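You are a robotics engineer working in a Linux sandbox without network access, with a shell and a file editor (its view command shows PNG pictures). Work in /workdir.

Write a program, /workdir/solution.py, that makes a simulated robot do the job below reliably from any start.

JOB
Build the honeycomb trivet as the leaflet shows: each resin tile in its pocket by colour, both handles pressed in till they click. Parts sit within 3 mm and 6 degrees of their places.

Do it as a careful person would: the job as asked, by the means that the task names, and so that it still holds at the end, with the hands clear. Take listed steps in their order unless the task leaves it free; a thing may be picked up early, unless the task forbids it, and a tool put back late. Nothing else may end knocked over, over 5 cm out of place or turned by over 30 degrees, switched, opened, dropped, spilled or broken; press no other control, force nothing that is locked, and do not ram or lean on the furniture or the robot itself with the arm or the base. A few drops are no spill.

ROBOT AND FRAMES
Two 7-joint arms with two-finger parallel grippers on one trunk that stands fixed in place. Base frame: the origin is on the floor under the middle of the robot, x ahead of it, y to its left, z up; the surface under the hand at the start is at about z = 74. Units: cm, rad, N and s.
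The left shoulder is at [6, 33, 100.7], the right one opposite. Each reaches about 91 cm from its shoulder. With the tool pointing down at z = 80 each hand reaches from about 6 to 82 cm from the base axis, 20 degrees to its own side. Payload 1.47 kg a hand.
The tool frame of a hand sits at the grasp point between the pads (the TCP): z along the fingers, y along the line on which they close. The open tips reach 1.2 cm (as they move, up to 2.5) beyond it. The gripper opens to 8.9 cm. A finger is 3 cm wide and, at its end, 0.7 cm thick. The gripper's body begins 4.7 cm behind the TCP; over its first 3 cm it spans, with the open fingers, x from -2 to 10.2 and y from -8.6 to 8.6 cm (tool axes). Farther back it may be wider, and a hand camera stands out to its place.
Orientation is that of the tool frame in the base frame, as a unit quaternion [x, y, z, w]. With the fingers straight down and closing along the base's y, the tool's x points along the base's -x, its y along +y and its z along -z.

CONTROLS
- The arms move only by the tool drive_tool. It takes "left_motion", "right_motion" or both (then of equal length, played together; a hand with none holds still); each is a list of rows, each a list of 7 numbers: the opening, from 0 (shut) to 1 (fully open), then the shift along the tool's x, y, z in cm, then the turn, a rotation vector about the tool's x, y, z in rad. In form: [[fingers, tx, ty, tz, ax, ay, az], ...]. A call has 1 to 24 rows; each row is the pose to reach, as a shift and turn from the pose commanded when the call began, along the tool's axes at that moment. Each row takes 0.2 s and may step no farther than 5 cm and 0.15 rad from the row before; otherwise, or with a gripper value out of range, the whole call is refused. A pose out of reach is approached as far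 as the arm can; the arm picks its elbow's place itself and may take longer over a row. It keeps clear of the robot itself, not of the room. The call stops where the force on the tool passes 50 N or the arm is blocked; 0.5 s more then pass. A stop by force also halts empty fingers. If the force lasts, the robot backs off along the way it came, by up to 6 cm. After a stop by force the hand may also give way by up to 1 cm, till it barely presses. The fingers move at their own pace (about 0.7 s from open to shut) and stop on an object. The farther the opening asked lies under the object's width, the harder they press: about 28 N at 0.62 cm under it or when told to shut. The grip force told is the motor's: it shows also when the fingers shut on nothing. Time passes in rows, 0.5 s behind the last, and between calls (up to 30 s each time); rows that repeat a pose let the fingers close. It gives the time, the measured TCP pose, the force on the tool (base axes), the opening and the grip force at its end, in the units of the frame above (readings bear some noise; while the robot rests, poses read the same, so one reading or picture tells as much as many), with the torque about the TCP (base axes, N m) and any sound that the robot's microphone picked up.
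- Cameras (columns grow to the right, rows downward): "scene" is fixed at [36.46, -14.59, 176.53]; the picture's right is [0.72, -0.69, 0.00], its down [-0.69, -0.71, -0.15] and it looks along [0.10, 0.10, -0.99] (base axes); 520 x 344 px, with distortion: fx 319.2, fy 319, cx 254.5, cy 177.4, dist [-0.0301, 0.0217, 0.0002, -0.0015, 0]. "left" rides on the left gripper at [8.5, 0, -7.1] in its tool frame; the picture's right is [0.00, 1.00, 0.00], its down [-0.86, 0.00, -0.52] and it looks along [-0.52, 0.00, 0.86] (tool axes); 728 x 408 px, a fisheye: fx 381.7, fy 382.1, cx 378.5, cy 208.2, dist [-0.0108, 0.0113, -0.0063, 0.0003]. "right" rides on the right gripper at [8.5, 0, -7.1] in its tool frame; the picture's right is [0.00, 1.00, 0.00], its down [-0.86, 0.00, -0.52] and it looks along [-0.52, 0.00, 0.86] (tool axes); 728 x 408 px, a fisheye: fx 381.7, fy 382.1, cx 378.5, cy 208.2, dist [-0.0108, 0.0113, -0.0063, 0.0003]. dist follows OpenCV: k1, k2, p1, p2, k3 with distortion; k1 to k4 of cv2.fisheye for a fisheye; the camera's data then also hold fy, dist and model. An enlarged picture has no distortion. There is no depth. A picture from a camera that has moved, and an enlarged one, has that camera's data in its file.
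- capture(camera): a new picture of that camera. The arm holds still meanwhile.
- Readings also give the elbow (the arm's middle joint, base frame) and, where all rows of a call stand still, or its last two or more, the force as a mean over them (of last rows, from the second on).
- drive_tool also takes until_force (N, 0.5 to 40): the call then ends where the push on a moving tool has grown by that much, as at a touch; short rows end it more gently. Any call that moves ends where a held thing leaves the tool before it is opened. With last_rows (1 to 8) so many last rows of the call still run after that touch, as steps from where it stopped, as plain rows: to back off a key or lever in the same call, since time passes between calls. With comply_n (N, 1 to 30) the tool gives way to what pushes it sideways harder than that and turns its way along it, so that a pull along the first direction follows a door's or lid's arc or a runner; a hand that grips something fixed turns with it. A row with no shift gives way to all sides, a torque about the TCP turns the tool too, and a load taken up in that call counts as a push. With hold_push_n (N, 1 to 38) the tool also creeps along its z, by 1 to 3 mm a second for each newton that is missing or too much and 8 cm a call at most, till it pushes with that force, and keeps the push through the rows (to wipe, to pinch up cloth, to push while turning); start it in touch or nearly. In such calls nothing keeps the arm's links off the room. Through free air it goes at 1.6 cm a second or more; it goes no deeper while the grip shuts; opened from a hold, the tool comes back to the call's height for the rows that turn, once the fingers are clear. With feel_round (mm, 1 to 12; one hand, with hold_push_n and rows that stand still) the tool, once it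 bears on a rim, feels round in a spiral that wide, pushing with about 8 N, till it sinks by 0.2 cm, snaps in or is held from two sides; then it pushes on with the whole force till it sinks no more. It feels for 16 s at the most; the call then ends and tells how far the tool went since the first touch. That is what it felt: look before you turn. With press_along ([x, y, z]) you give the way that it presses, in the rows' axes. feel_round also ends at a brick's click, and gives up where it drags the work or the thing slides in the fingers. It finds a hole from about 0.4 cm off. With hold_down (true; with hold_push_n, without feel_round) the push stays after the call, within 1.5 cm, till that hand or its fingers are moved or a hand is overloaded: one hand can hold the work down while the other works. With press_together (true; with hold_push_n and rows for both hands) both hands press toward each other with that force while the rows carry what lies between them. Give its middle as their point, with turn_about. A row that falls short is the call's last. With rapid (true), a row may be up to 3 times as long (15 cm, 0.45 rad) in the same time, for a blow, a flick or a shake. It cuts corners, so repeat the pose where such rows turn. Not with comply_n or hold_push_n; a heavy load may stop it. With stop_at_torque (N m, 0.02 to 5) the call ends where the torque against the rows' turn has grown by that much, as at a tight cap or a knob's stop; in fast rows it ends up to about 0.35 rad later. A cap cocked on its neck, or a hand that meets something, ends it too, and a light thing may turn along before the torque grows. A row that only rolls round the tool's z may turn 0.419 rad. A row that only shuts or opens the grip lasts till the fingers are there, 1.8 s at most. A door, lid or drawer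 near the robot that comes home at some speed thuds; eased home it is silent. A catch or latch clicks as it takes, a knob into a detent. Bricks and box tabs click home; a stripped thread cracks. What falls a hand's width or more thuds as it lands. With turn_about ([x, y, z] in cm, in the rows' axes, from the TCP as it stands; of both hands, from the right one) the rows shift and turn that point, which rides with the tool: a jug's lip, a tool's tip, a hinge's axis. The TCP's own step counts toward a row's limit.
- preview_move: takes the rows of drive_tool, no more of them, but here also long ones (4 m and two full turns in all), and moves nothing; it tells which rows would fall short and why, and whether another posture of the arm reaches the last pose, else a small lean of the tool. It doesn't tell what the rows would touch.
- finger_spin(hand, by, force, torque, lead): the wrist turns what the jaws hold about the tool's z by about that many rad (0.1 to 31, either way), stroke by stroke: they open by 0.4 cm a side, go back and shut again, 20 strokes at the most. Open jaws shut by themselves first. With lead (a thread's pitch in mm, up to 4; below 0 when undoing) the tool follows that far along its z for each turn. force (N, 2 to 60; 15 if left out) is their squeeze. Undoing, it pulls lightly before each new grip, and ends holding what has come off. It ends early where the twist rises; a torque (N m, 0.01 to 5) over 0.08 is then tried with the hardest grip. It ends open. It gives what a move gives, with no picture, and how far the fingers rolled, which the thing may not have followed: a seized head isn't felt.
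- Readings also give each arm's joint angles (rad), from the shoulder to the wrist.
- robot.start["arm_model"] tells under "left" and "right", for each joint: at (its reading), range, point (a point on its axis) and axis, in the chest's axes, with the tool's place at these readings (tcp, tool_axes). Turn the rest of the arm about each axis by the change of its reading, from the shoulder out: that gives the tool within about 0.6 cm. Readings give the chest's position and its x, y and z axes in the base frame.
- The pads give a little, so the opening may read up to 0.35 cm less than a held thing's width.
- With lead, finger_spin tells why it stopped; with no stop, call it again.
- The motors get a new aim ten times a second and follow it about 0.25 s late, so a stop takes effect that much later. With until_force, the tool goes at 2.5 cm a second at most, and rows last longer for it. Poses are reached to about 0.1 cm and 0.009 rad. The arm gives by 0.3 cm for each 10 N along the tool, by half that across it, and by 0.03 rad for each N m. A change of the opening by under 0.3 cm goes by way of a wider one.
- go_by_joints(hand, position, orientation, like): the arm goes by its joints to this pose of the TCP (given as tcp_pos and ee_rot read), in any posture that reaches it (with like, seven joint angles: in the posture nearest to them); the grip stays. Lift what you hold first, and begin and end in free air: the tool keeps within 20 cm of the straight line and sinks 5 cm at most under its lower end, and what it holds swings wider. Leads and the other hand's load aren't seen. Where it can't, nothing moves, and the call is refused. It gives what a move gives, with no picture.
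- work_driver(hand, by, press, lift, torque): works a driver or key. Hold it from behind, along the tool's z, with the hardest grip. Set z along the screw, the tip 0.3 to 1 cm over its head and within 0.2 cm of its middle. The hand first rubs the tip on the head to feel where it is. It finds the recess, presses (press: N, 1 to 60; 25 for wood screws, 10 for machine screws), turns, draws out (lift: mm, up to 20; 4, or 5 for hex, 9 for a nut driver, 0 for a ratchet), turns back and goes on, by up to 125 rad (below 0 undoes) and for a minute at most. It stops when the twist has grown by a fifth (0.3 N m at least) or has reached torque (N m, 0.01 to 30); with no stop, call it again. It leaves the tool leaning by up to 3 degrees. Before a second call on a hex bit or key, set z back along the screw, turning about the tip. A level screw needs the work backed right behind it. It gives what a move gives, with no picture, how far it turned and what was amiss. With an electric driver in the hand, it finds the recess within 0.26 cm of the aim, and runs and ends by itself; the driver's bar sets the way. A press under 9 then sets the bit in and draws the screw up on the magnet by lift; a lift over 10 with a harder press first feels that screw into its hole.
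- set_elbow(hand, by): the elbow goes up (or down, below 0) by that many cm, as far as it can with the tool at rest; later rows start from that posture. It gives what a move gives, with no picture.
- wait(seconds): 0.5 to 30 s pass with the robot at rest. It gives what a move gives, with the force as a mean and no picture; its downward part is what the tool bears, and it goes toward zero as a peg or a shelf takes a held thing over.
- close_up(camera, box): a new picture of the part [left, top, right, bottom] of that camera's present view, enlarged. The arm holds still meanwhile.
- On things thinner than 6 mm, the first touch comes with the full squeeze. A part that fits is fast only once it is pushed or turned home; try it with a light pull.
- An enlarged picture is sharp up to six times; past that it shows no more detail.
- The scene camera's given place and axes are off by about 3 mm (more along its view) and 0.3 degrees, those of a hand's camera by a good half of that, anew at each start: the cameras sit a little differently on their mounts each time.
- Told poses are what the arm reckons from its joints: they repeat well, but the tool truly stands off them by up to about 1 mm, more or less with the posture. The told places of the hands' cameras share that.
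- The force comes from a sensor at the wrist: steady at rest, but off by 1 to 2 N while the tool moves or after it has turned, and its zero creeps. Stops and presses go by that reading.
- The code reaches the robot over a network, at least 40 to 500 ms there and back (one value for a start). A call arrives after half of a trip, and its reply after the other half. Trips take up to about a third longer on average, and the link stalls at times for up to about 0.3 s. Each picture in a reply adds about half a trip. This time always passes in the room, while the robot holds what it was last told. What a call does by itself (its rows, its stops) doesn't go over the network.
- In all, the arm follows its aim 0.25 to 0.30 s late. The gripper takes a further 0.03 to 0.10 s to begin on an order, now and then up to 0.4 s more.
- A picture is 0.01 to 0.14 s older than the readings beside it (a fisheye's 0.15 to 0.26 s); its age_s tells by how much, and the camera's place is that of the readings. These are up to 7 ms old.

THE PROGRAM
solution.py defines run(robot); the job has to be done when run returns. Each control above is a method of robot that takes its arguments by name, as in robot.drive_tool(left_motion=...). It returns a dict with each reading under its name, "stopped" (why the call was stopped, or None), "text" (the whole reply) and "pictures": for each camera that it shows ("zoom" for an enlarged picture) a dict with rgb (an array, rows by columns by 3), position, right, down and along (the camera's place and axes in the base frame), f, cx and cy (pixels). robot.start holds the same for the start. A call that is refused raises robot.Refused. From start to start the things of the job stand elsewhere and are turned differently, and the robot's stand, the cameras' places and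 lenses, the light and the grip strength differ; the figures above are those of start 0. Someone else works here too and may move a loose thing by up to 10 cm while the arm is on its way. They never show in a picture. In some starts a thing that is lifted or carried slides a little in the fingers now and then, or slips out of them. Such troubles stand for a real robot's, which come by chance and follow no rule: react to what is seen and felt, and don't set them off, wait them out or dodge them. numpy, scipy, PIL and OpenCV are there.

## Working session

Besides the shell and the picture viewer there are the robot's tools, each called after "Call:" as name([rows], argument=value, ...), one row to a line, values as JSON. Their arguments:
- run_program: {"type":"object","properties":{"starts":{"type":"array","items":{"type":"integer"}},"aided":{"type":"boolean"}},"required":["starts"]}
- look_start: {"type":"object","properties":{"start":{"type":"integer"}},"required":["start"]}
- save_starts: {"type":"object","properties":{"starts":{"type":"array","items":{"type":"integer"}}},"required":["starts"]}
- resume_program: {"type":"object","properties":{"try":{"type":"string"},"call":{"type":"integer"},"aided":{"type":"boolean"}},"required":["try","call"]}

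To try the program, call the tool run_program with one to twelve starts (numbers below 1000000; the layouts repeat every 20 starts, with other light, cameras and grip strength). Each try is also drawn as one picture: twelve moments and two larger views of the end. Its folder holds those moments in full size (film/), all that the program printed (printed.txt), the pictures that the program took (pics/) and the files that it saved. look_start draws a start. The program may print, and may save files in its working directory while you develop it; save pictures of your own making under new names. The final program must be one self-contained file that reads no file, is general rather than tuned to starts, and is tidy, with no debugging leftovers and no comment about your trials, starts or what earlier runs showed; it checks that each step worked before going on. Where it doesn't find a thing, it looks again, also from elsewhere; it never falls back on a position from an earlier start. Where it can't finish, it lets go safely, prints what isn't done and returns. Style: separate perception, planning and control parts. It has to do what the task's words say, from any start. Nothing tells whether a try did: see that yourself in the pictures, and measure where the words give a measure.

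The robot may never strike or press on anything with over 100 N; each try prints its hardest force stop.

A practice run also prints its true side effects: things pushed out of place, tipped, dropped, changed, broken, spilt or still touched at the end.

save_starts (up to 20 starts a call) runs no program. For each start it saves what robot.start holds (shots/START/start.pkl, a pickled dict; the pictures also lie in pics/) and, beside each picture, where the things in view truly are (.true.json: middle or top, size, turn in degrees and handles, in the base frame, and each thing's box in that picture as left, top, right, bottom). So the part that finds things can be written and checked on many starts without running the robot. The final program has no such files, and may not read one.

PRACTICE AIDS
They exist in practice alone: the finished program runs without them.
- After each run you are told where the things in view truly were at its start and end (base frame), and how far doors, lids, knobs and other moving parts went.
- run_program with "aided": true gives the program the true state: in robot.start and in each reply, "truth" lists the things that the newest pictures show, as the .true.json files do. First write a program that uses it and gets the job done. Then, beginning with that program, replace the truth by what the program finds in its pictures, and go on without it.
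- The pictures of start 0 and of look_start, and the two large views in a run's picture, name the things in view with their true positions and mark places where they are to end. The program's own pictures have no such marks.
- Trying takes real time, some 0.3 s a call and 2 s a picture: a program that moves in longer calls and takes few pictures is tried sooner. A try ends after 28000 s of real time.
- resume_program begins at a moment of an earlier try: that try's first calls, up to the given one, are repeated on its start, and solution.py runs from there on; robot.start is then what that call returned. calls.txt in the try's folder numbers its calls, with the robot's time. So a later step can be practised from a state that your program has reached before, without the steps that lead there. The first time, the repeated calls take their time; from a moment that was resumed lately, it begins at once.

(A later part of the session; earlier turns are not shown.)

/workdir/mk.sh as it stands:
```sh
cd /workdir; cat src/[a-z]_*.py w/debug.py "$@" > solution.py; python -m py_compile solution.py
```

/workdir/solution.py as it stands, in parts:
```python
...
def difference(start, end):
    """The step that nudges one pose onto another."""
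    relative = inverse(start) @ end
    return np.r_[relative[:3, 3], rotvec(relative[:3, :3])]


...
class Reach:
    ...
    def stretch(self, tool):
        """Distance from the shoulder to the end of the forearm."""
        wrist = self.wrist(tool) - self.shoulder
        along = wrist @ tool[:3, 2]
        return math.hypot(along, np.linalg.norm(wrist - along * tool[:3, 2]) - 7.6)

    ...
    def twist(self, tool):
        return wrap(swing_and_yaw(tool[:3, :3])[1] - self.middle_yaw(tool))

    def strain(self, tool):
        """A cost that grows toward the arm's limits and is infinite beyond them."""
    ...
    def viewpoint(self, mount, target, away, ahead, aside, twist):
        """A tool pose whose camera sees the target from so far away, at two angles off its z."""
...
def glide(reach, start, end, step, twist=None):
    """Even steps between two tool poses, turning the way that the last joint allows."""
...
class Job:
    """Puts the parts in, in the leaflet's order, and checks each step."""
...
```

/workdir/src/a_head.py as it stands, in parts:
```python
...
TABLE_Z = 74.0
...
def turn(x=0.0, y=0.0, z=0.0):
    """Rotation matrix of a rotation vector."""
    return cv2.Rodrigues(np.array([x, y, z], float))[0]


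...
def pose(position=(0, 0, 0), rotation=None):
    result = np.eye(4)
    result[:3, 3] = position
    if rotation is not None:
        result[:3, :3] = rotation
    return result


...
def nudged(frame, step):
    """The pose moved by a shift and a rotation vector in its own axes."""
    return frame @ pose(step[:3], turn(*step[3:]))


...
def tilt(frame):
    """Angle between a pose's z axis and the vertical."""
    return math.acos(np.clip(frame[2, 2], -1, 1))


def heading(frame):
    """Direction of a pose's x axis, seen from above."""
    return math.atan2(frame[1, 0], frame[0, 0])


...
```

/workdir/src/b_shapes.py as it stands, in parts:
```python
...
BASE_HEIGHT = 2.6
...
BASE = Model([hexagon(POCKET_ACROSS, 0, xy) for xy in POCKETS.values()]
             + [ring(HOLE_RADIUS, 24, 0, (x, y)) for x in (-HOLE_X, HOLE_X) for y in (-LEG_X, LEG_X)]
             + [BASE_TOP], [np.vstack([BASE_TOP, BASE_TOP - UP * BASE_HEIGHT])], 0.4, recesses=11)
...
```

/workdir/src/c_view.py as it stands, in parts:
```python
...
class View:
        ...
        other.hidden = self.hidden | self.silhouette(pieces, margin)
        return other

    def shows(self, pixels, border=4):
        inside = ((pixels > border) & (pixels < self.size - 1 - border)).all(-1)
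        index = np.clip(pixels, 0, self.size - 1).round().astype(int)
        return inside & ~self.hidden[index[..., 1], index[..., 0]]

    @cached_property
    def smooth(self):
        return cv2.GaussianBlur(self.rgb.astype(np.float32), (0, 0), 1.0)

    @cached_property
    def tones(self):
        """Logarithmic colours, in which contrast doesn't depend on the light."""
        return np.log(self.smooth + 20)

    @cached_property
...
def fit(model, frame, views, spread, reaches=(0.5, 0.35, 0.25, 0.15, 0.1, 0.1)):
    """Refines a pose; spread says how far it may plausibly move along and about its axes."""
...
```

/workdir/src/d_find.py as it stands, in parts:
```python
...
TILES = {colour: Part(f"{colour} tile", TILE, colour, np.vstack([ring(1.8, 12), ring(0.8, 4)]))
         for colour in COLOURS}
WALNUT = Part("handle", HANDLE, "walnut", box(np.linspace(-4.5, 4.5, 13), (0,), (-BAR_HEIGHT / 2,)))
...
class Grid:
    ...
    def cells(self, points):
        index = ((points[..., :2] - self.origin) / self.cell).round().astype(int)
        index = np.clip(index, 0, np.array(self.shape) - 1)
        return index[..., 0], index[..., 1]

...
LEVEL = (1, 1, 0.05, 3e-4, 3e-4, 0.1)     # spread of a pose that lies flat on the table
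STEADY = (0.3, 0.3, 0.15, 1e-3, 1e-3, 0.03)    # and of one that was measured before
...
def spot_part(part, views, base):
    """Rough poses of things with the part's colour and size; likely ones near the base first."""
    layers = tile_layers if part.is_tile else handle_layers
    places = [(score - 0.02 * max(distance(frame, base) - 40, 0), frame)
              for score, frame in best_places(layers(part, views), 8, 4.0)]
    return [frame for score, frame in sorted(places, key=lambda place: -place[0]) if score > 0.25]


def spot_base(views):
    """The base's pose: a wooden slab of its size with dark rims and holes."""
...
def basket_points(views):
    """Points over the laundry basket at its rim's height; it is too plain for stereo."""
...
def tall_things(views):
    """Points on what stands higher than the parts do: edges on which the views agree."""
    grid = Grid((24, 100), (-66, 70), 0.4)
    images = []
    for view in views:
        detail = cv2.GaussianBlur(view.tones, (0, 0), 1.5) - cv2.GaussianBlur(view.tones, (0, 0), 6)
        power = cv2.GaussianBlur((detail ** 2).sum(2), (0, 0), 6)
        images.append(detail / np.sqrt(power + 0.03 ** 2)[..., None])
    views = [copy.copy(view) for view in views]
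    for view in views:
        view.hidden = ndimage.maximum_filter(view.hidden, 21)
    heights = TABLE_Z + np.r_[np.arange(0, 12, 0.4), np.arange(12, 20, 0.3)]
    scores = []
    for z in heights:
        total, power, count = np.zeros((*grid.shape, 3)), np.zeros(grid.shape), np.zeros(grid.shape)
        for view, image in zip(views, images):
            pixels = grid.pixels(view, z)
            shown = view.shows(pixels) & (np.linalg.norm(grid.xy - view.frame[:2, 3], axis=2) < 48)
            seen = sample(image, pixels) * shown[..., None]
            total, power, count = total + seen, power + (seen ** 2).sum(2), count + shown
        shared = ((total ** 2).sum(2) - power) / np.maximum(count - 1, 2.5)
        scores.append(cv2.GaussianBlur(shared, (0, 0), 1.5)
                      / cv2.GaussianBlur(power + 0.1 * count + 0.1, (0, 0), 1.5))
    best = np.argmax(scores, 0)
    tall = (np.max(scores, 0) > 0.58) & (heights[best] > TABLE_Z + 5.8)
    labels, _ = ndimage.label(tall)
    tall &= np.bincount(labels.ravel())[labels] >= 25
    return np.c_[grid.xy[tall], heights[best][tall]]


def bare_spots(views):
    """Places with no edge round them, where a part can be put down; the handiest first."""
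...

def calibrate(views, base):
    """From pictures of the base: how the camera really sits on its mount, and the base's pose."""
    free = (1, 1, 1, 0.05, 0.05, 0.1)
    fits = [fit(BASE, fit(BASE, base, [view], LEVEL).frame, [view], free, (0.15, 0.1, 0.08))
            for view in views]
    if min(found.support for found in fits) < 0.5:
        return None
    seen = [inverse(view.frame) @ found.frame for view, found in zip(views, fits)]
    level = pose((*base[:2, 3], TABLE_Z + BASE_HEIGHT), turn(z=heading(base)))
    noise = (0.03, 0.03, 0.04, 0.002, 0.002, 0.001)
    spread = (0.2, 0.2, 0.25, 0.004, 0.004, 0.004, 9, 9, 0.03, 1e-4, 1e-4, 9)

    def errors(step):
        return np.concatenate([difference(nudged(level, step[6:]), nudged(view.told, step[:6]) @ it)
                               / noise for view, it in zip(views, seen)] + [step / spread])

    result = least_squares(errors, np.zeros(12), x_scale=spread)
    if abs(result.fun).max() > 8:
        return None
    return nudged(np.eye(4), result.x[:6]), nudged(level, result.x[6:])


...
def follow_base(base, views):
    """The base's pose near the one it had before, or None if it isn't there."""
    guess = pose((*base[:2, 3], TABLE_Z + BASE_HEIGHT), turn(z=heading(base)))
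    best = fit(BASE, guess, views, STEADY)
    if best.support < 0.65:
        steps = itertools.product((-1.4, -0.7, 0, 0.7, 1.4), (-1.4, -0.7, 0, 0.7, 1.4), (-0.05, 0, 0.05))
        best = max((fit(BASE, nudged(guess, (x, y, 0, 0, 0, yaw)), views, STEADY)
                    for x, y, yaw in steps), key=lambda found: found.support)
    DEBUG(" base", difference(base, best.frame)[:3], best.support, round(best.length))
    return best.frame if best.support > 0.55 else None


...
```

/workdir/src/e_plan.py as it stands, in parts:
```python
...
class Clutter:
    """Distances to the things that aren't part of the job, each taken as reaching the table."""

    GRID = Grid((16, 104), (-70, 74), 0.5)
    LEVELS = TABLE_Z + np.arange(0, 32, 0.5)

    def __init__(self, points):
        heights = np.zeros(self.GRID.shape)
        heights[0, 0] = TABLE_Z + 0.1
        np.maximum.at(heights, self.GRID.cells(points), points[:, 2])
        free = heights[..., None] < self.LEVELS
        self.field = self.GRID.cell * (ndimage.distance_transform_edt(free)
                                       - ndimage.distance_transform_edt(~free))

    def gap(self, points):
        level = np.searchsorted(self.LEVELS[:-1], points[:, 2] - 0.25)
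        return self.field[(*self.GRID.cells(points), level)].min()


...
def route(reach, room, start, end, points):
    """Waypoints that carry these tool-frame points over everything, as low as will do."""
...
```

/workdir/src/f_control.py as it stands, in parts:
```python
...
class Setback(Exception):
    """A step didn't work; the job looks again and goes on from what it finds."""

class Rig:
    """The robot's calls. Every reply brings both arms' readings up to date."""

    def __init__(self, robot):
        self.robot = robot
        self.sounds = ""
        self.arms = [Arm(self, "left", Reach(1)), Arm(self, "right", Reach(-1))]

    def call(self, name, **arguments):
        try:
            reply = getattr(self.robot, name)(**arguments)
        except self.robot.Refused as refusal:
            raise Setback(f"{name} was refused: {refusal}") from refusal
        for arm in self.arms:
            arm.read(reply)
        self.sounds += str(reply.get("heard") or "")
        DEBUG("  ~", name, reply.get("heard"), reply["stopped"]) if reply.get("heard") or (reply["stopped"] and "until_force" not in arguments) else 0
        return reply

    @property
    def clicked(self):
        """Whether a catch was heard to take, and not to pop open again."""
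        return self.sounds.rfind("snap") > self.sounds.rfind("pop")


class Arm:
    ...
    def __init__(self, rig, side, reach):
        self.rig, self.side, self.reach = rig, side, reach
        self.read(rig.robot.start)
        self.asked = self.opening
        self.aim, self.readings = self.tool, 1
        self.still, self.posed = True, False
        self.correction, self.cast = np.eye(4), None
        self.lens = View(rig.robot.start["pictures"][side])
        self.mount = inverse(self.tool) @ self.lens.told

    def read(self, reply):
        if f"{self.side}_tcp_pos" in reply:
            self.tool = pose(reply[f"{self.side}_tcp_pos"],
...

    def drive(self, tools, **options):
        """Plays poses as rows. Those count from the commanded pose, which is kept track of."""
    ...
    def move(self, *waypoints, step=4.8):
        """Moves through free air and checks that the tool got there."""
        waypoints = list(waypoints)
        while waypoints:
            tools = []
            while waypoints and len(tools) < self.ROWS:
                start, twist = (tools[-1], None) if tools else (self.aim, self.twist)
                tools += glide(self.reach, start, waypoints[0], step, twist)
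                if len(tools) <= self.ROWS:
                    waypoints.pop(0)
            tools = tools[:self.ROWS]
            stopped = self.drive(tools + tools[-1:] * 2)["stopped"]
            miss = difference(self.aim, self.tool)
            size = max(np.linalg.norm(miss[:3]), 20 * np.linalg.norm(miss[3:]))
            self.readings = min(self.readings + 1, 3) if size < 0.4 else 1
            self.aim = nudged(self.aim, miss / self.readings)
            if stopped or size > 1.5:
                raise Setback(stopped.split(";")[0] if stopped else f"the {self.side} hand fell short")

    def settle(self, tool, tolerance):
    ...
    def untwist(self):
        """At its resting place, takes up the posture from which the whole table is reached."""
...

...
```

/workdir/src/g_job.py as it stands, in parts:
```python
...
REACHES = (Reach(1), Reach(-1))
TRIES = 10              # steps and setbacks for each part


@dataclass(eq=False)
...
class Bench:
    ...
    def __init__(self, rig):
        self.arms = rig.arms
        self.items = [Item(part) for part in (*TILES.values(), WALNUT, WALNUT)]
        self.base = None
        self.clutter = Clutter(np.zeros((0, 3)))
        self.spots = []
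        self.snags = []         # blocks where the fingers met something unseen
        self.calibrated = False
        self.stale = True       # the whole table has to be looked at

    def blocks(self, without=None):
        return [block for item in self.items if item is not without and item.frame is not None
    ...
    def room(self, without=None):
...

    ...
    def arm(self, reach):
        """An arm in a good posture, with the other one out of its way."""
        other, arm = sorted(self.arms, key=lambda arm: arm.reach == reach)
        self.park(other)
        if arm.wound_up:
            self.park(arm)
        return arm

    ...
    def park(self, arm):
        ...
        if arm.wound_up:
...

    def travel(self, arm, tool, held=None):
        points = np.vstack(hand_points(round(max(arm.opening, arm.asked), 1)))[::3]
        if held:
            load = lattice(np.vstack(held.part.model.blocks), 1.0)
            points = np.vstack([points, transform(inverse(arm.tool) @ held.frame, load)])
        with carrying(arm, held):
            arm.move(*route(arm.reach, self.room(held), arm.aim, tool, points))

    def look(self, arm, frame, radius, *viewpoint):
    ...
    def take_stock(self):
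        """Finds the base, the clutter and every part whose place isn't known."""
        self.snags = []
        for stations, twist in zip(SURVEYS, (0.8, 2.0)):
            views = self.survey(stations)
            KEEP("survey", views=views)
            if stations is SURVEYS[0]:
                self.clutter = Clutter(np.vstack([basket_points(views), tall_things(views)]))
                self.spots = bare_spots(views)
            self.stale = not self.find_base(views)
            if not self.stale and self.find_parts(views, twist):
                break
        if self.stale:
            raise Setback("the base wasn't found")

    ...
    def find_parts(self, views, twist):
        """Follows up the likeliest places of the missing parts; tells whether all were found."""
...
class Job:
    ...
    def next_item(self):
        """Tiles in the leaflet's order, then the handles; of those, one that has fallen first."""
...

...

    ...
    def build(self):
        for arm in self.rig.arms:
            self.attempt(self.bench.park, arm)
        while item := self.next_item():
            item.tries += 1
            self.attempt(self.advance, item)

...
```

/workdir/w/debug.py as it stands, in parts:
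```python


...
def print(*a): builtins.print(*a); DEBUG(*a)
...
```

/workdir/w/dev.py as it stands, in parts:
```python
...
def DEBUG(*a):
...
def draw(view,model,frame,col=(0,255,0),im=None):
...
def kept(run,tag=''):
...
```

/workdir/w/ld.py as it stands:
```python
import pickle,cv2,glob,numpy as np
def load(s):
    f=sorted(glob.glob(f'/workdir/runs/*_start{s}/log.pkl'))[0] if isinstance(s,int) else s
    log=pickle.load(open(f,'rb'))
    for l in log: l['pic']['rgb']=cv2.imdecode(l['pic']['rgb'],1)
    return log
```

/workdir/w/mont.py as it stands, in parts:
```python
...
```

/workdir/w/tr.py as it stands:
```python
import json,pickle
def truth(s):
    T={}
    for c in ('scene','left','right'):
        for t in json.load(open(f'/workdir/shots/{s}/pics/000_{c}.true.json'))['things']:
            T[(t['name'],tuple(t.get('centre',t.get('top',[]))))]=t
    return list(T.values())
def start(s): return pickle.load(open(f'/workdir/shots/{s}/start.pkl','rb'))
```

```bash
cd /workdir/w; cat > t20.py <<'E'
from dev import *
import resource
def mem(t): print(t, resource.getrusage(resource.RUSAGE_SELF).ru_maxrss//1024,'MB', round(time.process_time(),1))
mem('start')
V=kept('014_start204','survey')[0]['views']; mem('load')
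b=basket_points(V); mem('basket')
t=tall_things(V); mem('tall')
c=Clutter(np.vstack([b,t])); mem('clutter')
s=bare_spots(V); mem('bare')
B=spot_base(V); mem('base'); print(B[:3,3], math.degrees(heading(B)))
for p in [*TILES.values(),WALNUT]: spot_part(p,V,B)
mem('parts')
E
OMP_NUM_THREADS=1 python t20.py
cat > t21.py <<'E'
from dev import *
ims=[]
for k in kept('014_start215','cal')[:2]:
    base=k['base']
    for v in k['views']:
        f0=fit(BASE,base,[v],LEVEL); f=fit(BASE,f0.frame,[v],(1,1,1,.05,.05,.1),(.15,.1,.08))
        print(f0.support,f.support,f.frame[:3,3],tilt(f.frame),heading(f.frame))
        ims.append(draw(v,BASE,f.frame))
    print(calibrate(k['views'],base) is not None)
cv2.imwrite('/tmp/a.png',np.vstack([np.hstack([cv2.resize(i,(600,600)) for i in ims[j:j+3]]) for j in (0,3)]))
E
OMP_NUM_THREADS=1 python t21.py
```

```text
start 102 MB 0.4
load 117 MB 0.5
basket 240 MB 1.1
tall 389 MB 7.5
clutter 498 MB 8.4
bare 498 MB 9.6
base 498 MB 11.9
[54.898 -6.232 76.923] 82.06267829047191
parts 498 MB 22.3
0.9965612292289734 0.9965329170227051 [45.905  9.787 76.808] 0.0036311569680437866 0.10728190972193141
0.3648178279399872 0.35644274950027466 [46.354  9.361 76.802] 0.0046808170188868395 0.1074257941735004
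0.33850622177124023 0.3621000051498413 [45.937  9.44  76.803] 0.0029285792256259113 0.10779145227280525
False
0.23228096961975098 0.2498166412115097 [46.719  9.426 76.838] 0.017986273875249016 0.1058081586817934
0.3609148859977722 0.35826006531715393 [46.384  9.334 76.806] 0.004074280287218526 0.10793899023720492
0.10669825971126556 0.17799699306488037 [46.594  9.457 76.712] 0.03137157281200647 0.08234705399656334
False
```

View /tmp/a.png

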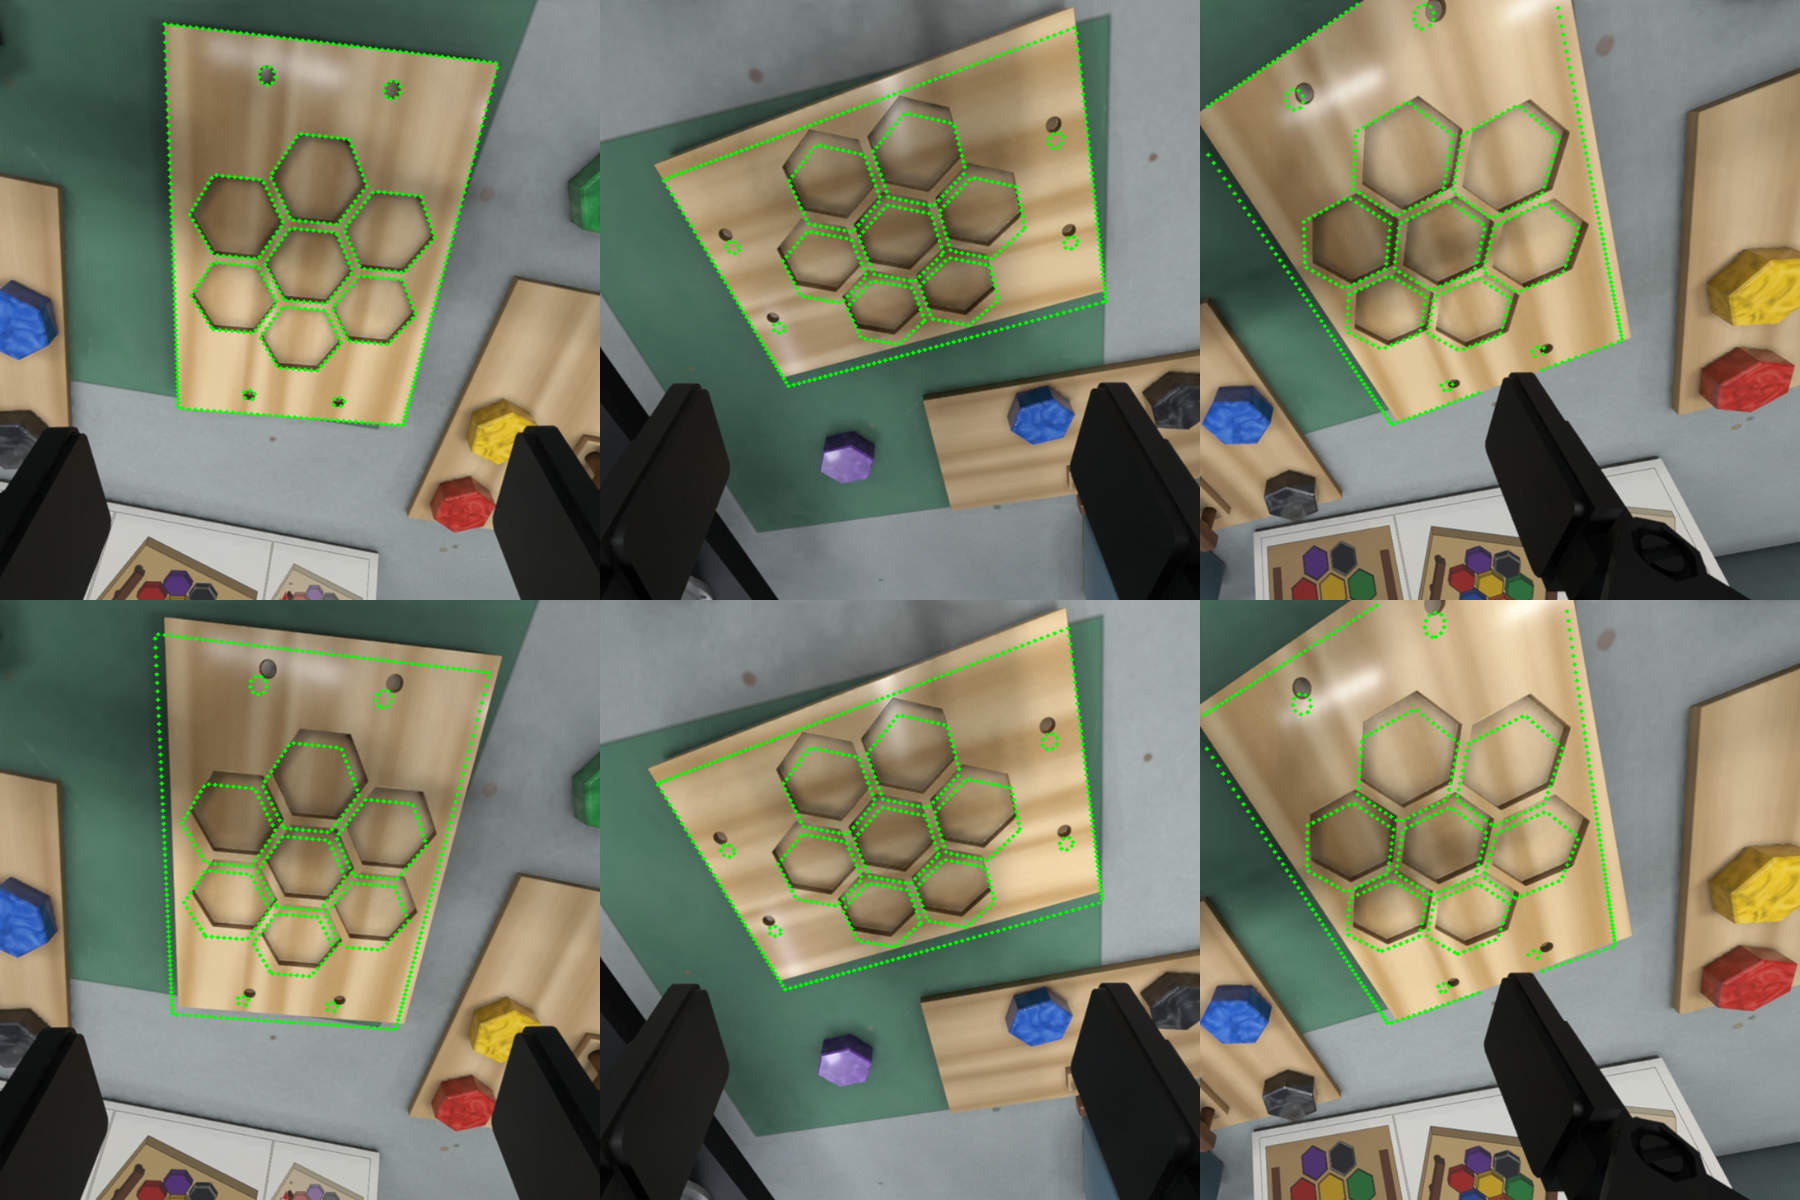

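```bash
cd /workdir; dmesg 2>/dev/null | tail -5; cat /sys/fs/cgroup/memory.events 2>/dev/null; cat /sys/fs/cgroup/memory.max 2>/dev/null; ls runs/014_start215 | wc -l;  ls runs/014_start215; sed -n 170,300p runs/014_start215/calls.txt | awk '{printf "%s:%s ", $1, $4}'; ls runs/014_start215/pics | sed -n 100,160p | grep json; du -sh runs; df -h /workdir | tail -1
```

```text
103
calls.txt
debug.txt
film
film.png
k000_survey.pkl
k001_cal.pkl
k002_survey.pkl
k003_cal.pkl
k004_survey.pkl
k005_cal.pkl
k006_survey.pkl
k007_cal.pkl
k008_survey.pkl
k009_survey.pkl
k010_survey.pkl
k011_survey.pkl
k012_survey.pkl
k013_survey.pkl
k014_survey.pkl
k015_survey.pkl
k016_survey.pkl
k017_survey.pkl
k018_survey.pkl
k019_survey.pkl
k020_survey.pkl
k021_survey.pkl
k022_survey.pkl
k023_survey.pkl
k024_survey.pkl
k025_survey.pkl
k026_survey.pkl
k027_survey.pkl
k028_survey.pkl
k029_survey.pkl
k030_survey.pkl
k031_survey.pkl
k032_survey.pkl
k033_survey.pkl
k034_survey.pkl
k035_survey.pkl
k036_survey.pkl
k037_survey.pkl
k038_survey.pkl
k039_survey.pkl
k040_survey.pkl
k041_survey.pkl
k042_survey.pkl
k043_survey.pkl
k044_survey.pkl
k045_survey.pkl
k046_survey.pkl
k047_survey.pkl
k048_survey.pkl
k049_survey.pkl
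k050_survey.pkl
k051_survey.pkl
k052_survey.pkl
k053_survey.pkl
k054_survey.pkl
k055_survey.pkl
k056_survey.pkl
k057_survey.pkl
k058_survey.pkl
k059_survey.pkl
k060_survey.pkl
k061_survey.pkl
k062_survey.pkl
k063_survey.pkl
k064_survey.pkl
k065_survey.pkl
k066_survey.pkl
k067_survey.pkl
k068_survey.pkl
k069_survey.pkl
k070_survey.pkl
k071_survey.pkl
k072_survey.pkl
k073_survey.pkl
k074_survey.pkl
k075_survey.pkl
k076_survey.pkl
k077_survey.pkl
k078_survey.pkl
k079_survey.pkl
k080_survey.pkl
k081_survey.pkl
k082_survey.pkl
k083_survey.pkl
k084_survey.pkl
k085_survey.pkl
k086_survey.pkl
k087_survey.pkl
k088_survey.pkl
k089_survey.pkl
k090_survey.pkl
k091_survey.pkl
k092_survey.pkl
k093_survey.pkl
k094_survey.pkl
k095_survey.pkl
pics
printed.txt
solution.py
170:capture 171:drive_tool 172:wait 173:capture 174:drive_tool 175:wait 176:capture 177:drive_tool 178:wait 179:capture 180:drive_tool 181:wait 182:capture 183:drive_tool 184:wait 185:close_up 186:drive_tool 187:wait 188:close_up 189:drive_tool 190:wait 191:close_up 192:drive_tool 193:drive_tool 194:wait 195:capture 196:drive_tool 197:wait 198:capture 199:drive_tool 200:wait 201:capture 202:drive_tool 203:wait 204:capture 205:drive_tool 206:wait 207:capture 208:drive_tool 209:wait 210:capture 211:drive_tool 212:drive_tool 213:wait 214:capture 215:drive_tool 216:wait 217:capture 218:drive_tool 219:wait 220:capture 221:drive_tool 222:wait 223:capture 224:drive_tool 225:wait 226:capture 227:drive_tool 228:wait 229:capture 230:drive_tool 231:wait 232:close_up 233:drive_tool 234:drive_tool 235:drive_tool 236:wait 237:capture 238:drive_tool 239:wait 240:capture 241:drive_tool 242:wait 243:capture 244:drive_tool 245:wait 246:capture 247:drive_tool 248:wait 249:capture 250:drive_tool 251:wait 252:capture 253:drive_tool 254:drive_tool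 255:wait 256:capture 257:drive_tool 258:wait 259:capture 260:drive_tool 261:wait 262:capture 263:drive_tool 264:wait 265:capture 266:drive_tool 267:wait 268:capture 269:drive_tool 270:wait 271:capture 272:drive_tool 273:wait 274:close_up 275:drive_tool 276:drive_tool 277:drive_tool 278:wait 279:capture 280:drive_tool 281:wait 282:capture 283:drive_tool 284:wait 285:capture 286:drive_tool 287:wait 288:capture 289:drive_tool 290:wait 291:capture 292:drive_tool 293:wait 294:capture 295:drive_tool 296:drive_tool 297:wait 298:capture 299:drive_tool 300:wait 106_right.json
1071_left.json
1076_right.json
1079_right.json
1082_right.json
1085_right.json
1088_right.json
1091_right.json
1094_zoom.json
1099_left.json
1102_left.json
1105_left.json
1108_left.json
110_zoom.json
1111_left.json
1114_left.json
1118_right.json
1121_right.json
1124_right.json
1127_right.json
1130_right.json
1134_right.json
1137_zoom.json
1142_left.json
1145_left.json
1148_left.json
114_zoom.json
1151_left.json
1154_left.json
1157_left.json
4.0G	runs
/dev/vda        252G  5.4G   76G   7% /
```

View /workdir/runs/014_start215/film.png

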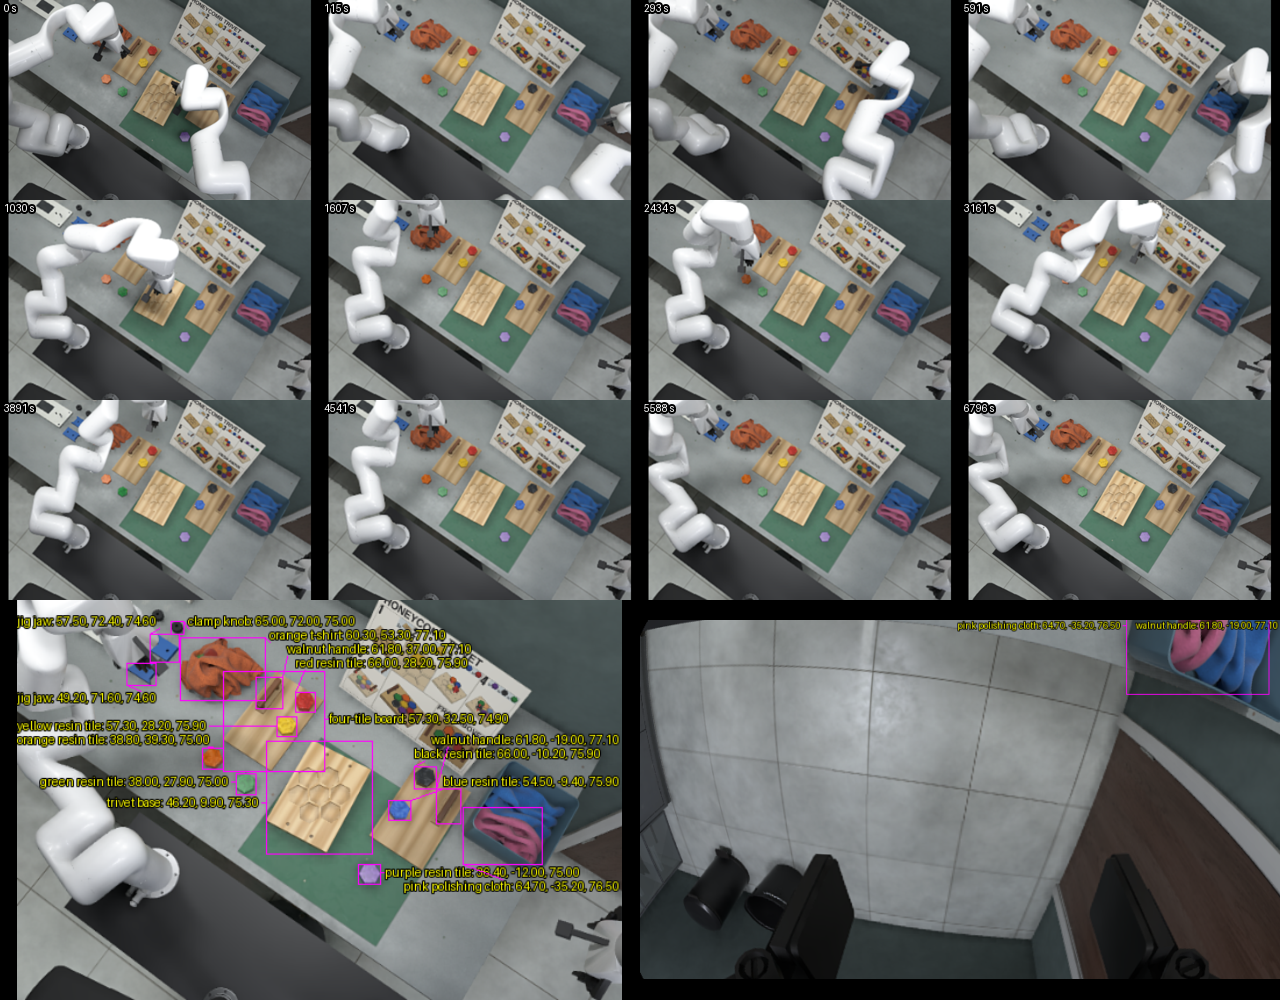

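```bash
cd /workdir; rm -f runs/014_start215/k0[1-9]*_survey.pkl; cp solution.py w/sol_014.py; cat > w/probe30.py <<'E'

def run(robot):
    job = Job(robot); b = job.bench
    arm = job.rig.arms[1]
    print(arm.joints, arm.tool[:3,3])
    print([j['range'] for j in robot.start['arm_model']['right']['joints']] if 'arm_model' in robot.start and 'joints' in robot.start['arm_model']['right'] else '')
    target = np.array([46.23, 9.4, 76.86])
    tool = arm.reach.viewpoint(arm.mount, target, 30, 0.4, 0, 2.6)
    print(tool, arm.reach.strain(tool), arm.reach.stretch(tool), arm.reach.twist(tool))
    rows = glide(arm.reach, arm.aim, tool, 4.8, arm.twist)
    for k in range(0, len(rows), 4):
        r = arm.drive(rows[k:k+4] + rows[k:k+4][-1:])
        print(arm.joints, difference(arm.aim, arm.tool), r['stopped'])
    print(r['text'])
E
sed -i 's/self.lens = View(rig.robot.start\["pictures"\]\[side\])/self.lens = View(rig.robot.start["pictures"][side])/' src/f_control.py; sh mk.sh w/probe30.py; sed -i 's/self.lens = View(rig.robot.start\["pictures"\]\[side\])/self.lens = View(rig.robot.capture(camera=side)["pictures"][side])/' solution.py
```

```text
(no output)
```

Call:
resume_program(try="014_start215", call=231)

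```text
start 215: the program ran to its end; ended at 410 s after 6 calls; force stops 0; side effects: none; picture: runs/015_start215/film.png
truly, at the start (base frame, cm): trivet base middle [46.2, 9.9, 75.3], turned 6.0 degrees; red resin tile middle [66.0, 28.2, 75.9], turned -90.0 degrees; blue resin tile middle [54.5, -9.4, 75.9], turned 38.0 degrees; orange resin tile middle [38.8, 39.3, 75.0], turned -98.0 degrees; green resin tile middle [38.0, 27.9, 75.0], turned 61.0 degrees; black resin tile middle [66.0, -10.2, 75.9], turned -107.0 degrees; purple resin tile middle [36.4, -12.0, 75.0], turned 155.0 degrees; yellow resin tile middle [57.3, 28.2, 75.9], turned -79.0 degrees; walnut handle middle [61.8, 37.0, 77.1], turned -90.0 degrees; walnut handle middle [61.8, -19.0, 77.1], turned -90.0 degrees; three-tile board middle [57.3, -14.5, 74.9], turned -90.0 degrees; four-tile board middle [57.3, 32.5, 74.9], turned -90.0 degrees; orange t-shirt middle [60.3, 53.3, 77.1], its own corners (two of the hem, then the upper outer ends) [[57.1, 52.3, 74.7], [59.9, 51.7, 74.1], [66.5, 44.9, 74.1], [57.9, 63.2, 74.2]], the middle of its top edge [65.0, 56.0, 74.2], 21% lying open; trivet leaflet middle [83.8, 1.8, 87.3], turned -95.0 degrees; pink polishing cloth middle [64.7, -35.2, 76.5], its own corners [[67.6, -45.1, 74.7], [58.9, -41.0, 74.7], [59.1, -25.9, 75.1], [67.1, -29.2, 74.5]], 30% lying open
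truly, at the end (base frame, cm): trivet base middle [46.2, 9.9, 75.3], turned 6.0 degrees; red resin tile middle [66.0, 28.2, 75.9], turned -90.0 degrees; blue resin tile middle [54.5, -9.4, 75.9], turned 38.0 degrees; orange resin tile middle [38.8, 39.3, 75.0], turned -98.0 degrees; green resin tile middle [38.0, 27.9, 75.0], turned 61.0 degrees; black resin tile middle [66.0, -10.2, 75.9], turned -107.0 degrees; purple resin tile middle [36.4, -12.0, 75.0], turned 155.0 degrees; yellow resin tile middle [57.3, 28.2, 75.9], turned -79.0 degrees; walnut handle middle [61.8, 37.0, 77.1], turned -90.0 degrees; walnut handle middle [61.8, -19.0, 77.1], turned -90.0 degrees; orange t-shirt middle [60.3, 53.3, 77.1], its own corners (two of the hem, then the upper outer ends) [[57.1, 52.3, 74.7], [59.9, 51.7, 74.1], [66.5, 44.9, 74.1], [57.9, 63.2, 74.2]], the middle of its top edge [65.0, 56.0, 74.2], 21% lying open; four-tile board middle [57.3, 32.5, 74.9], turned -90.0 degrees; jig jaw middle [49.2, 71.6, 74.6], turned 90.0 degrees; three-tile board middle [57.3, -14.5, 74.9], turned -90.0 degrees; jig jaw middle [57.5, 72.4, 74.6], turned -90.0 degrees; clamp knob middle [65.0, 72.0, 75.0], turned 90.0 degrees
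[3.044, -0.531, -1.915, 1.604, -0.503, 1.368, -2.161] [ 42.     8.43 100.21]

[[ 0.22  0.98  0.   46.9 ]
 [ 0.98 -0.22  0.   12.53]
 [ 0.    0.   -1.   97.43]
 [ 0.    0.    0.    1.  ]] 0.0 57.73070095150377 0.5143496921822708
[3.06, -0.705, -1.812, 1.524, -0.686, 1.452, -1.543] [-0.03 -0.02  0.06  0.   -0.   -0.  ] None
[3.061, -0.916, -1.628, 1.463, -0.913, 1.588, -1.155] [-0.11 -0.72 -0.33 -0.    0.   -0.24] None
[3.058, -0.909, -1.632, 1.47, -0.913, 1.576, -1.121] [-1.25 -1.99 -1.09 -0.01  0.   -0.74] None
[3.061, -0.908, -1.639, 1.468, -0.909, 1.573, -1.089] [-2.84 -2.05 -1.58 -0.01  0.01 -1.1 ] None
t: 410.4
left_tcp_pos: [42.03, 54.0, 106.03]
left_ee_rot: [-0.645, 0.764, -0.001, 0.0]
left_force: [0.2, -0.1, -0.1]
left_moment: [0.03, 0.03, 0.02]
left_opening: 0.4
left_grip_force: 0.0
left_joint angles: [0.213, -0.272, -0.648, 1.993, -0.164, 1.37, -2.124]
left_elbow: [2.89, 36.91, 130.01]
right_tcp_pos: [44.29, 10.2, 99.01]
right_ee_rot: [0.336, 0.942, 0.005, 0.002]
right_force: [-0.5, -0.6, 0.0]
right_moment: [0.06, -0.06, 0.03]
right_opening: 8.88
right_grip_force: 0.0
right_joint angles: [3.061, -0.908, -1.639, 1.468, -0.909, 1.573, -1.089]
right_elbow: [29.61, -29.71, 118.5]
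right hand out of reach, approached as far as the arm can: row 1 (row 1: joint 1 at its end (1 is at the shoulder); short by 0.4 cm and 0.105 rad)
right joints allow a turn about the tool's z of: [4.014, -1.92]
chest position: [0.01, -0.03, 100.68]
chest axes: [[1.0, 0.0, 0.0], [0.0, 1.0, 0.0], [0.0, 0.0, 1.0]]
```

```bash
cd /workdir; python - <<'E'
import re
def sub(f,a,b):
    s=open(f).read(); assert s.count(a)==1,(f,a,s.count(a)); open(f,'w').write(s.replace(a,b))
F='src/f_control.py'
sub(F,'''class Rig:''','''class FellShort(Setback):
    """The arm didn't get to a pose in its present posture."""


class Rig:''')
sub(F,'''            if stopped or size > 1.5:
                raise Setback(stopped.split(";")[0] if stopped else f"the {self.side} hand fell short")
''','''            if stopped:
                raise Setback(stopped.split(";")[0])
            if size > 1.5:
                self.posed = False
                raise FellShort(f"the {self.side} hand fell short")
''')
sub(F,'''    @property
    def wound_up(self):
        return not self.posed or abs(self.joints[2]) > 1.2
''','''    def wound_up(self, limit):
        """Whether the upper arm has twisted so far, as it does bit by bit over many moves."""
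        return not self.posed or abs(self.joints[2]) > limit
''')
G='src/g_job.py'
sub(G,'''        if arm.wound_up:
            self.park(arm)''','''        if arm.wound_up(1.2):
            self.park(arm)''')
sub(G,'''        if arm.wound_up:
            arm.untwist()''','''        if arm.wound_up(0.5):
            arm.untwist()''')
sub(G,'''    def travel(self, arm, tool, held=None):
''','''    def travel(self, arm, tool, held=None):
        """Takes a hand over everything to a pose, if need be by way of a better posture."""
        def go(end):
            arm.move(*route(arm.reach, self.room(held), arm.aim, end, points))

''')
sub(G,'''            arm.move(*route(arm.reach, self.room(held), arm.aim, tool, points))
''','''            try:
                go(tool)
            except FellShort:
                DEBUG(" short", arm.side, arm.joints)
                go(arm.reach.rest)
                arm.untwist()
                go(tool)
''')
sub(G,'''        self.stale = True       # the whole table has to be looked at
''','''        self.stale = True       # the whole table has to be looked at
        self.searches = 0       # for the base, since it was last found
''')
sub(G,'''        self.snags = []
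        for stations''','''        self.snags = []
        self.searches += 1
        for stations''')
sub(G,'''            if not self.stale and self.find_parts(views, twist):
                break
''','''            if not self.stale:
                self.searches = 0
                if self.find_parts(views, twist):
                    break
''')
sub(G,'''TRIES = 10              # steps and setbacks for each part
''','''TRIES = 10              # steps and setbacks for each part
SEARCHES = 4            # in a row that don't find the base
''')
sub(G,'''        while item := self.next_item():''','''        while self.bench.searches < SEARCHES and (item := self.next_item()):''')
D='src/d_find.py'
sub(D,'''    fits = [fit(BASE, fit(BASE, base, [view], LEVEL).frame, [view], free, (0.15, 0.1, 0.08))
''','''    fits = [fit(BASE, seek_base(base, [view], LEVEL).frame, [view], free, (0.15, 0.1, 0.08))
''')
sub(D,'''    level = pose((*base[:2, 3], TABLE_Z + BASE_HEIGHT), turn(z=heading(base)))
    noise''','''    level = on_table(fits[0].frame)
    noise''')
sub(D,'''def calibrate(views, base):''','''def on_table(base):
    return pose((*base[:2, 3], TABLE_Z + BASE_HEIGHT), turn(z=heading(base)))


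def seek_base(base, views, spread):
    """Fits the base near a guess; where that fails, from guesses all round it."""
    guess = on_table(base)
    best = fit(BASE, guess, views, spread)
    shifts = (0, 0.6, -0.6, 1.2, -1.2)
    for yaw, x, y in itertools.product((0, 0.05, -0.05), shifts, shifts):
        if best.support > 0.7:
            break
        best = max(best, fit(BASE, nudged(guess, (x, y, 0, 0, 0, yaw)), views, spread),
                   key=lambda found: found.support)
    return best


def calibrate(views, base):''')
sub(D,'''    guess = pose((*base[:2, 3], TABLE_Z + BASE_HEIGHT), turn(z=heading(base)))
    best = fit(BASE, guess, views, STEADY)
    if best.support < 0.65:
        steps = itertools.product((-1.4, -0.7, 0, 0.7, 1.4), (-1.4, -0.7, 0, 0.7, 1.4), (-0.05, 0, 0.05))
        best = max((fit(BASE, nudged(guess, (x, y, 0, 0, 0, yaw)), views, STEADY)
                    for x, y, yaw in steps), key=lambda found: found.support)
''','''    best = seek_base(base, views, STEADY)
''')
C='src/c_view.py'
sub(C,'''    @cached_property
    def tones(self):''','''    @property
    def tones(self):''')
P='src/e_plan.py'
sub(P,'''        heights = np.zeros(self.GRID.shape)
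        heights[0, 0] = TABLE_Z + 0.1
        np.maximum.at(heights, self.GRID.cells(points), points[:, 2])
        free = heights[..., None] < self.LEVELS
        self.field = self.GRID.cell * (ndimage.distance_transform_edt(free)
                                       - ndimage.distance_transform_edt(~free))

    def gap(self, points):
        level = np.searchsorted(self.LEVELS[:-1], points[:, 2] - 0.25)
        return self.field[(*self.GRID.cells(points), level)].min()
''','''        def depth(mask):
            return np.minimum(self.GRID.cell * cv2.distanceTransform(
                mask.astype(np.uint8), cv2.DIST_L2, 5), 99)

        heights = np.zeros(self.GRID.shape, np.float32)
        np.maximum.at(heights, self.GRID.cells(points), points[:, 2])
        beside = np.array([depth(heights < z) for z in self.LEVELS]) ** 2
        self.field = np.empty_like(beside)
        for level, z in enumerate(self.LEVELS):
            over = (z - self.LEVELS[:level + 1, None, None]) ** 2
            inside = np.minimum(depth(heights >= z), np.maximum(heights + 0.25 - z, 0))
            self.field[level] = np.sqrt((beside[:level + 1] + over).min(0)) - inside

    def gap(self, points):
        level = np.searchsorted(self.LEVELS[:-1], points[:, 2] - 0.25)
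        return self.field[(level, *self.GRID.cells(points))].min()
''')
sub(P,'LEVELS = TABLE_Z + np.arange(0, 32, 0.5)','LEVELS = np.arange(TABLE_Z, TABLE_Z + 32, 0.5, dtype=np.float32)')
sub(D,'''    scores = []
    for z in heights:''','''    scores = np.empty((len(heights), *grid.shape), np.float32)
    for score, z in zip(scores, heights):''')
sub(D,'''        scores.append(cv2.GaussianBlur(shared, (0, 0), 1.5)
                      / cv2.GaussianBlur(power + 0.1 * count + 0.1, (0, 0), 1.5))
    best = np.argmax(scores, 0)
    tall = (np.max(scores, 0) > 0.58)''','''        score[:] = (cv2.GaussianBlur(shared, (0, 0), 1.5)
                    / cv2.GaussianBlur(power + 0.1 * count + 0.1, (0, 0), 1.5))
    best = scores.argmax(0)
    tall = (scores.max(0) > 0.58)''')
E
cd w; OMP_NUM_THREADS=1 python t20.py
cat > t22.py <<'E'
from dev import *
V=kept('014_start204','survey')[0]['views']
P=np.vstack([basket_points(V),tall_things(V)]); c=Clutter(P)
h=np.zeros(c.GRID.shape); h[0,0]=74.1; np.maximum.at(h,c.GRID.cells(P),P[:,2]); free=h[...,None]<c.LEVELS
old=.5*(ndimage.distance_transform_edt(free)-ndimage.distance_transform_edt(~free)); new=np.moveaxis(c.field,0,2)
m=old<5; m[:12,:12]=0; print(abs(old-new)[m].max(), Clutter(np.zeros((0,3))).field.min())
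for k in kept('014_start215','cal'):
    t=time.time(); r=calibrate(k['views'],k['base']); print(r and (difference(np.eye(4),r[0]), r[1][:3,3], math.degrees(heading(r[1]))), time.time()-t)
E
OMP_NUM_THREADS=1 python t22.py; cd ..; grep -h " base \[" runs/01[34]*/debug.txt | awk '{print $(NF-1)}' | sort -n | uniq -c | head -20
```

```text
start 103 MB 0.5
load 118 MB 0.6
basket 240 MB 1.3
tall 294 MB 8.3
clutter 294 MB 8.4
bare 319 MB 9.7
base 319 MB 12.2
[54.898 -6.232 76.923] 82.06267829047191
parts 319 MB 23.8
1.3913431642632816 99.0
(array([ 0.078,  0.097,  0.34 , -0.003, -0.   ,  0.002]), array([46.238,  9.93 , 76.603]), 6.067768505399244) 0.26569271087646484
(array([ 0.068,  0.11 ,  0.348, -0.003, -0.001,  0.002]), array([46.236,  9.91 , 76.603]), 6.055234294647757) 0.30876851081848145
(array([ 0.078,  0.108,  0.334, -0.004, -0.001,  0.002]), array([46.218,  9.905, 76.603]), 6.0303899920505275) 0.27315807342529297
(array([ 0.073,  0.108,  0.338, -0.003, -0.001,  0.002]), array([46.239,  9.908, 76.603]), 6.053473121270339) 0.32771778106689453
      1 0.66
      1 0.68
      1 0.78
      2 0.8
      1 0.82
      3 0.83
      3 0.84
      4 0.85
      1 0.86
      1 0.87
      2 0.88
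      3 0.89
      4 0.9
      6 0.91
     12 0.92
     15 0.93
     18 0.94
     18 0.95
     30 0.96
     27 0.97
```

```bash
cd /workdir; for r in runs/014_start2{00,01,03,09,10,12,17,19}; do echo "== $r $(tail -1 $r/calls.txt)"; grep -E "Setback|snag|slid|worked|press|^base|  at " $r/debug.txt | cut -c1-150; done
```

```text
== runs/014_start200 361 679.4 s drive_tool
base True [50.51 -5.57 76.6 ] 162.75
base True [50.48 -5.69 76.6 ] 162.62
 press [ 0.03 -0.06  0.06 -0.   -0.   -0.  ] [0. 0. 0. 0. 0. 0.]
 press [ 0.   -0.06  0.07  0.   -0.   -0.  ] [0. 0. 0. 0. 0. 0.]
 press [ 0.03  0.02  0.03 -0.   -0.   -0.  ] [0. 0. 0. 0. 0. 0.]
  at handle [-0.01 -0.03 -0.    0.   -0.   -0.01] 0.71
== runs/014_start201 351 749.9 s go_by_joints
base True [53.82 -4.1  76.6 ] -170.08
base True [53.79 -4.08 76.6 ] -169.79
 press [-0.01 -0.07  0.09 -0.   -0.    0.  ] [0. 0. 0. 0. 0. 0.]
== runs/014_start203 492 1014.9 s drive_tool
base True [56.9 -6.6 76.6] -18.76
base True [56.84 -6.7  76.6 ] -18.81
Setback: stopped in row 8 (left hand): the held thing left the tool.
Setback: stopped in row 1 (left hand): the held thing left the tool.
Setback: the blue tile isn't where it was.
 press [ 0.02 -0.08  0.   -0.   -0.   -0.  ] [0. 0. 0. 0. 0. 0.]
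== runs/014_start209 505 968.6 s drive_tool
base True [49.9  -3.82 76.6 ] 178.16
base True [49.89 -3.89 76.6 ] 178.08
Setback: stopped in row 5 (left hand): the held thing left the tool.
Setback: stopped in row 5 (left hand): the held thing left the tool.
Setback: the yellow tile isn't where it was.
Setback: stopped in row 5 (right hand): the held thing left the tool.
 press [ 0.02 -0.04  0.19  0.    0.   -0.  ] [0. 0. 0. 0. 0. 0.]
== runs/014_start210 357 746.4 s go_by_joints
base True [43.48 -1.88 76.6 ] 165.92
base True [43.58 -1.97 76.6 ] 165.67
 press [-0.07 -0.08  0.08 -0.    0.    0.  ] [0. 0. 0. 0. 0. 0.]
 press [ 0.01 -0.02  0.06  0.    0.    0.  ] [0. 0. 0. 0. 0. 0.]
 press [-0.01 -0.04  0.1  -0.    0.    0.  ] [0. 0. 0. 0. 0. 0.]
== runs/014_start212 370 696.0 s drive_tool
base True [54.03  3.9  76.6 ] -89.89
base True [54.08  3.96 76.6 ] -89.94
 press [-0.04 -0.06  0.09  0.    0.    0.  ] [0. 0. 0. 0. 0. 0.]
 press [-0.01 -0.06 -0.04 -0.    0.   -0.  ] [0. 0. 0. 0. 0. 0.]
  at handle [-0.    0.02  0.08  0.    0.    0.01] 0.7
  at handle [-0.    0.02  0.08  0.    0.    0.01] 0.68
== runs/014_start217 335 632.8 s drive_tool
base True [42.19 -8.52 76.6 ] 1.17
base True [42.25 -8.55 76.61] 0.96
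 press [ 0.01 -0.04  0.09 -0.01 -0.    0.01] [0. 0. 0. 0. 0. 0.]
  at red tile [ 0.    0.03  0.02 -0.    0.    0.  ] 0.71
  at red tile [ 0.    0.02  0.01 -0.   -0.   -0.01] 0.69
== runs/014_start219 365 730.9 s drive_tool
base True [54.22  3.21 76.6 ] -90.24
base True [54.09  3.21 76.6 ] -90.08
Setback: stopped in row 9 (left hand): the held thing left the tool.
  at purple tile [-0.05 -0.01  0.05  0.   -0.    0.02] 0.41
  at red tile [-0.04 -0.01  0.04  0.    0.    0.  ] 0.71
 press [-0.04 -0.03  0.11 -0.    0.    0.  ] [0. 0. 0. 0. 0. 0.]
```

```bash
cd /workdir; sed -i 's/m=old<5;/m=(old<5)\&(old>-1);/' w/t22.py; (cd w; OMP_NUM_THREADS=1 python t22.py | head -1); sh mk.sh; (setsid nohup sh -c 'for i in $(seq 1 80); do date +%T; free -m | sed -n 2p; ps -eo rss,cmd --sort=-rss | head -4 | cut -c1-90; sleep 30; done' > /tmp/mem.log 2>&1 &)
```

```text
1.3913431642632816 99.0
```

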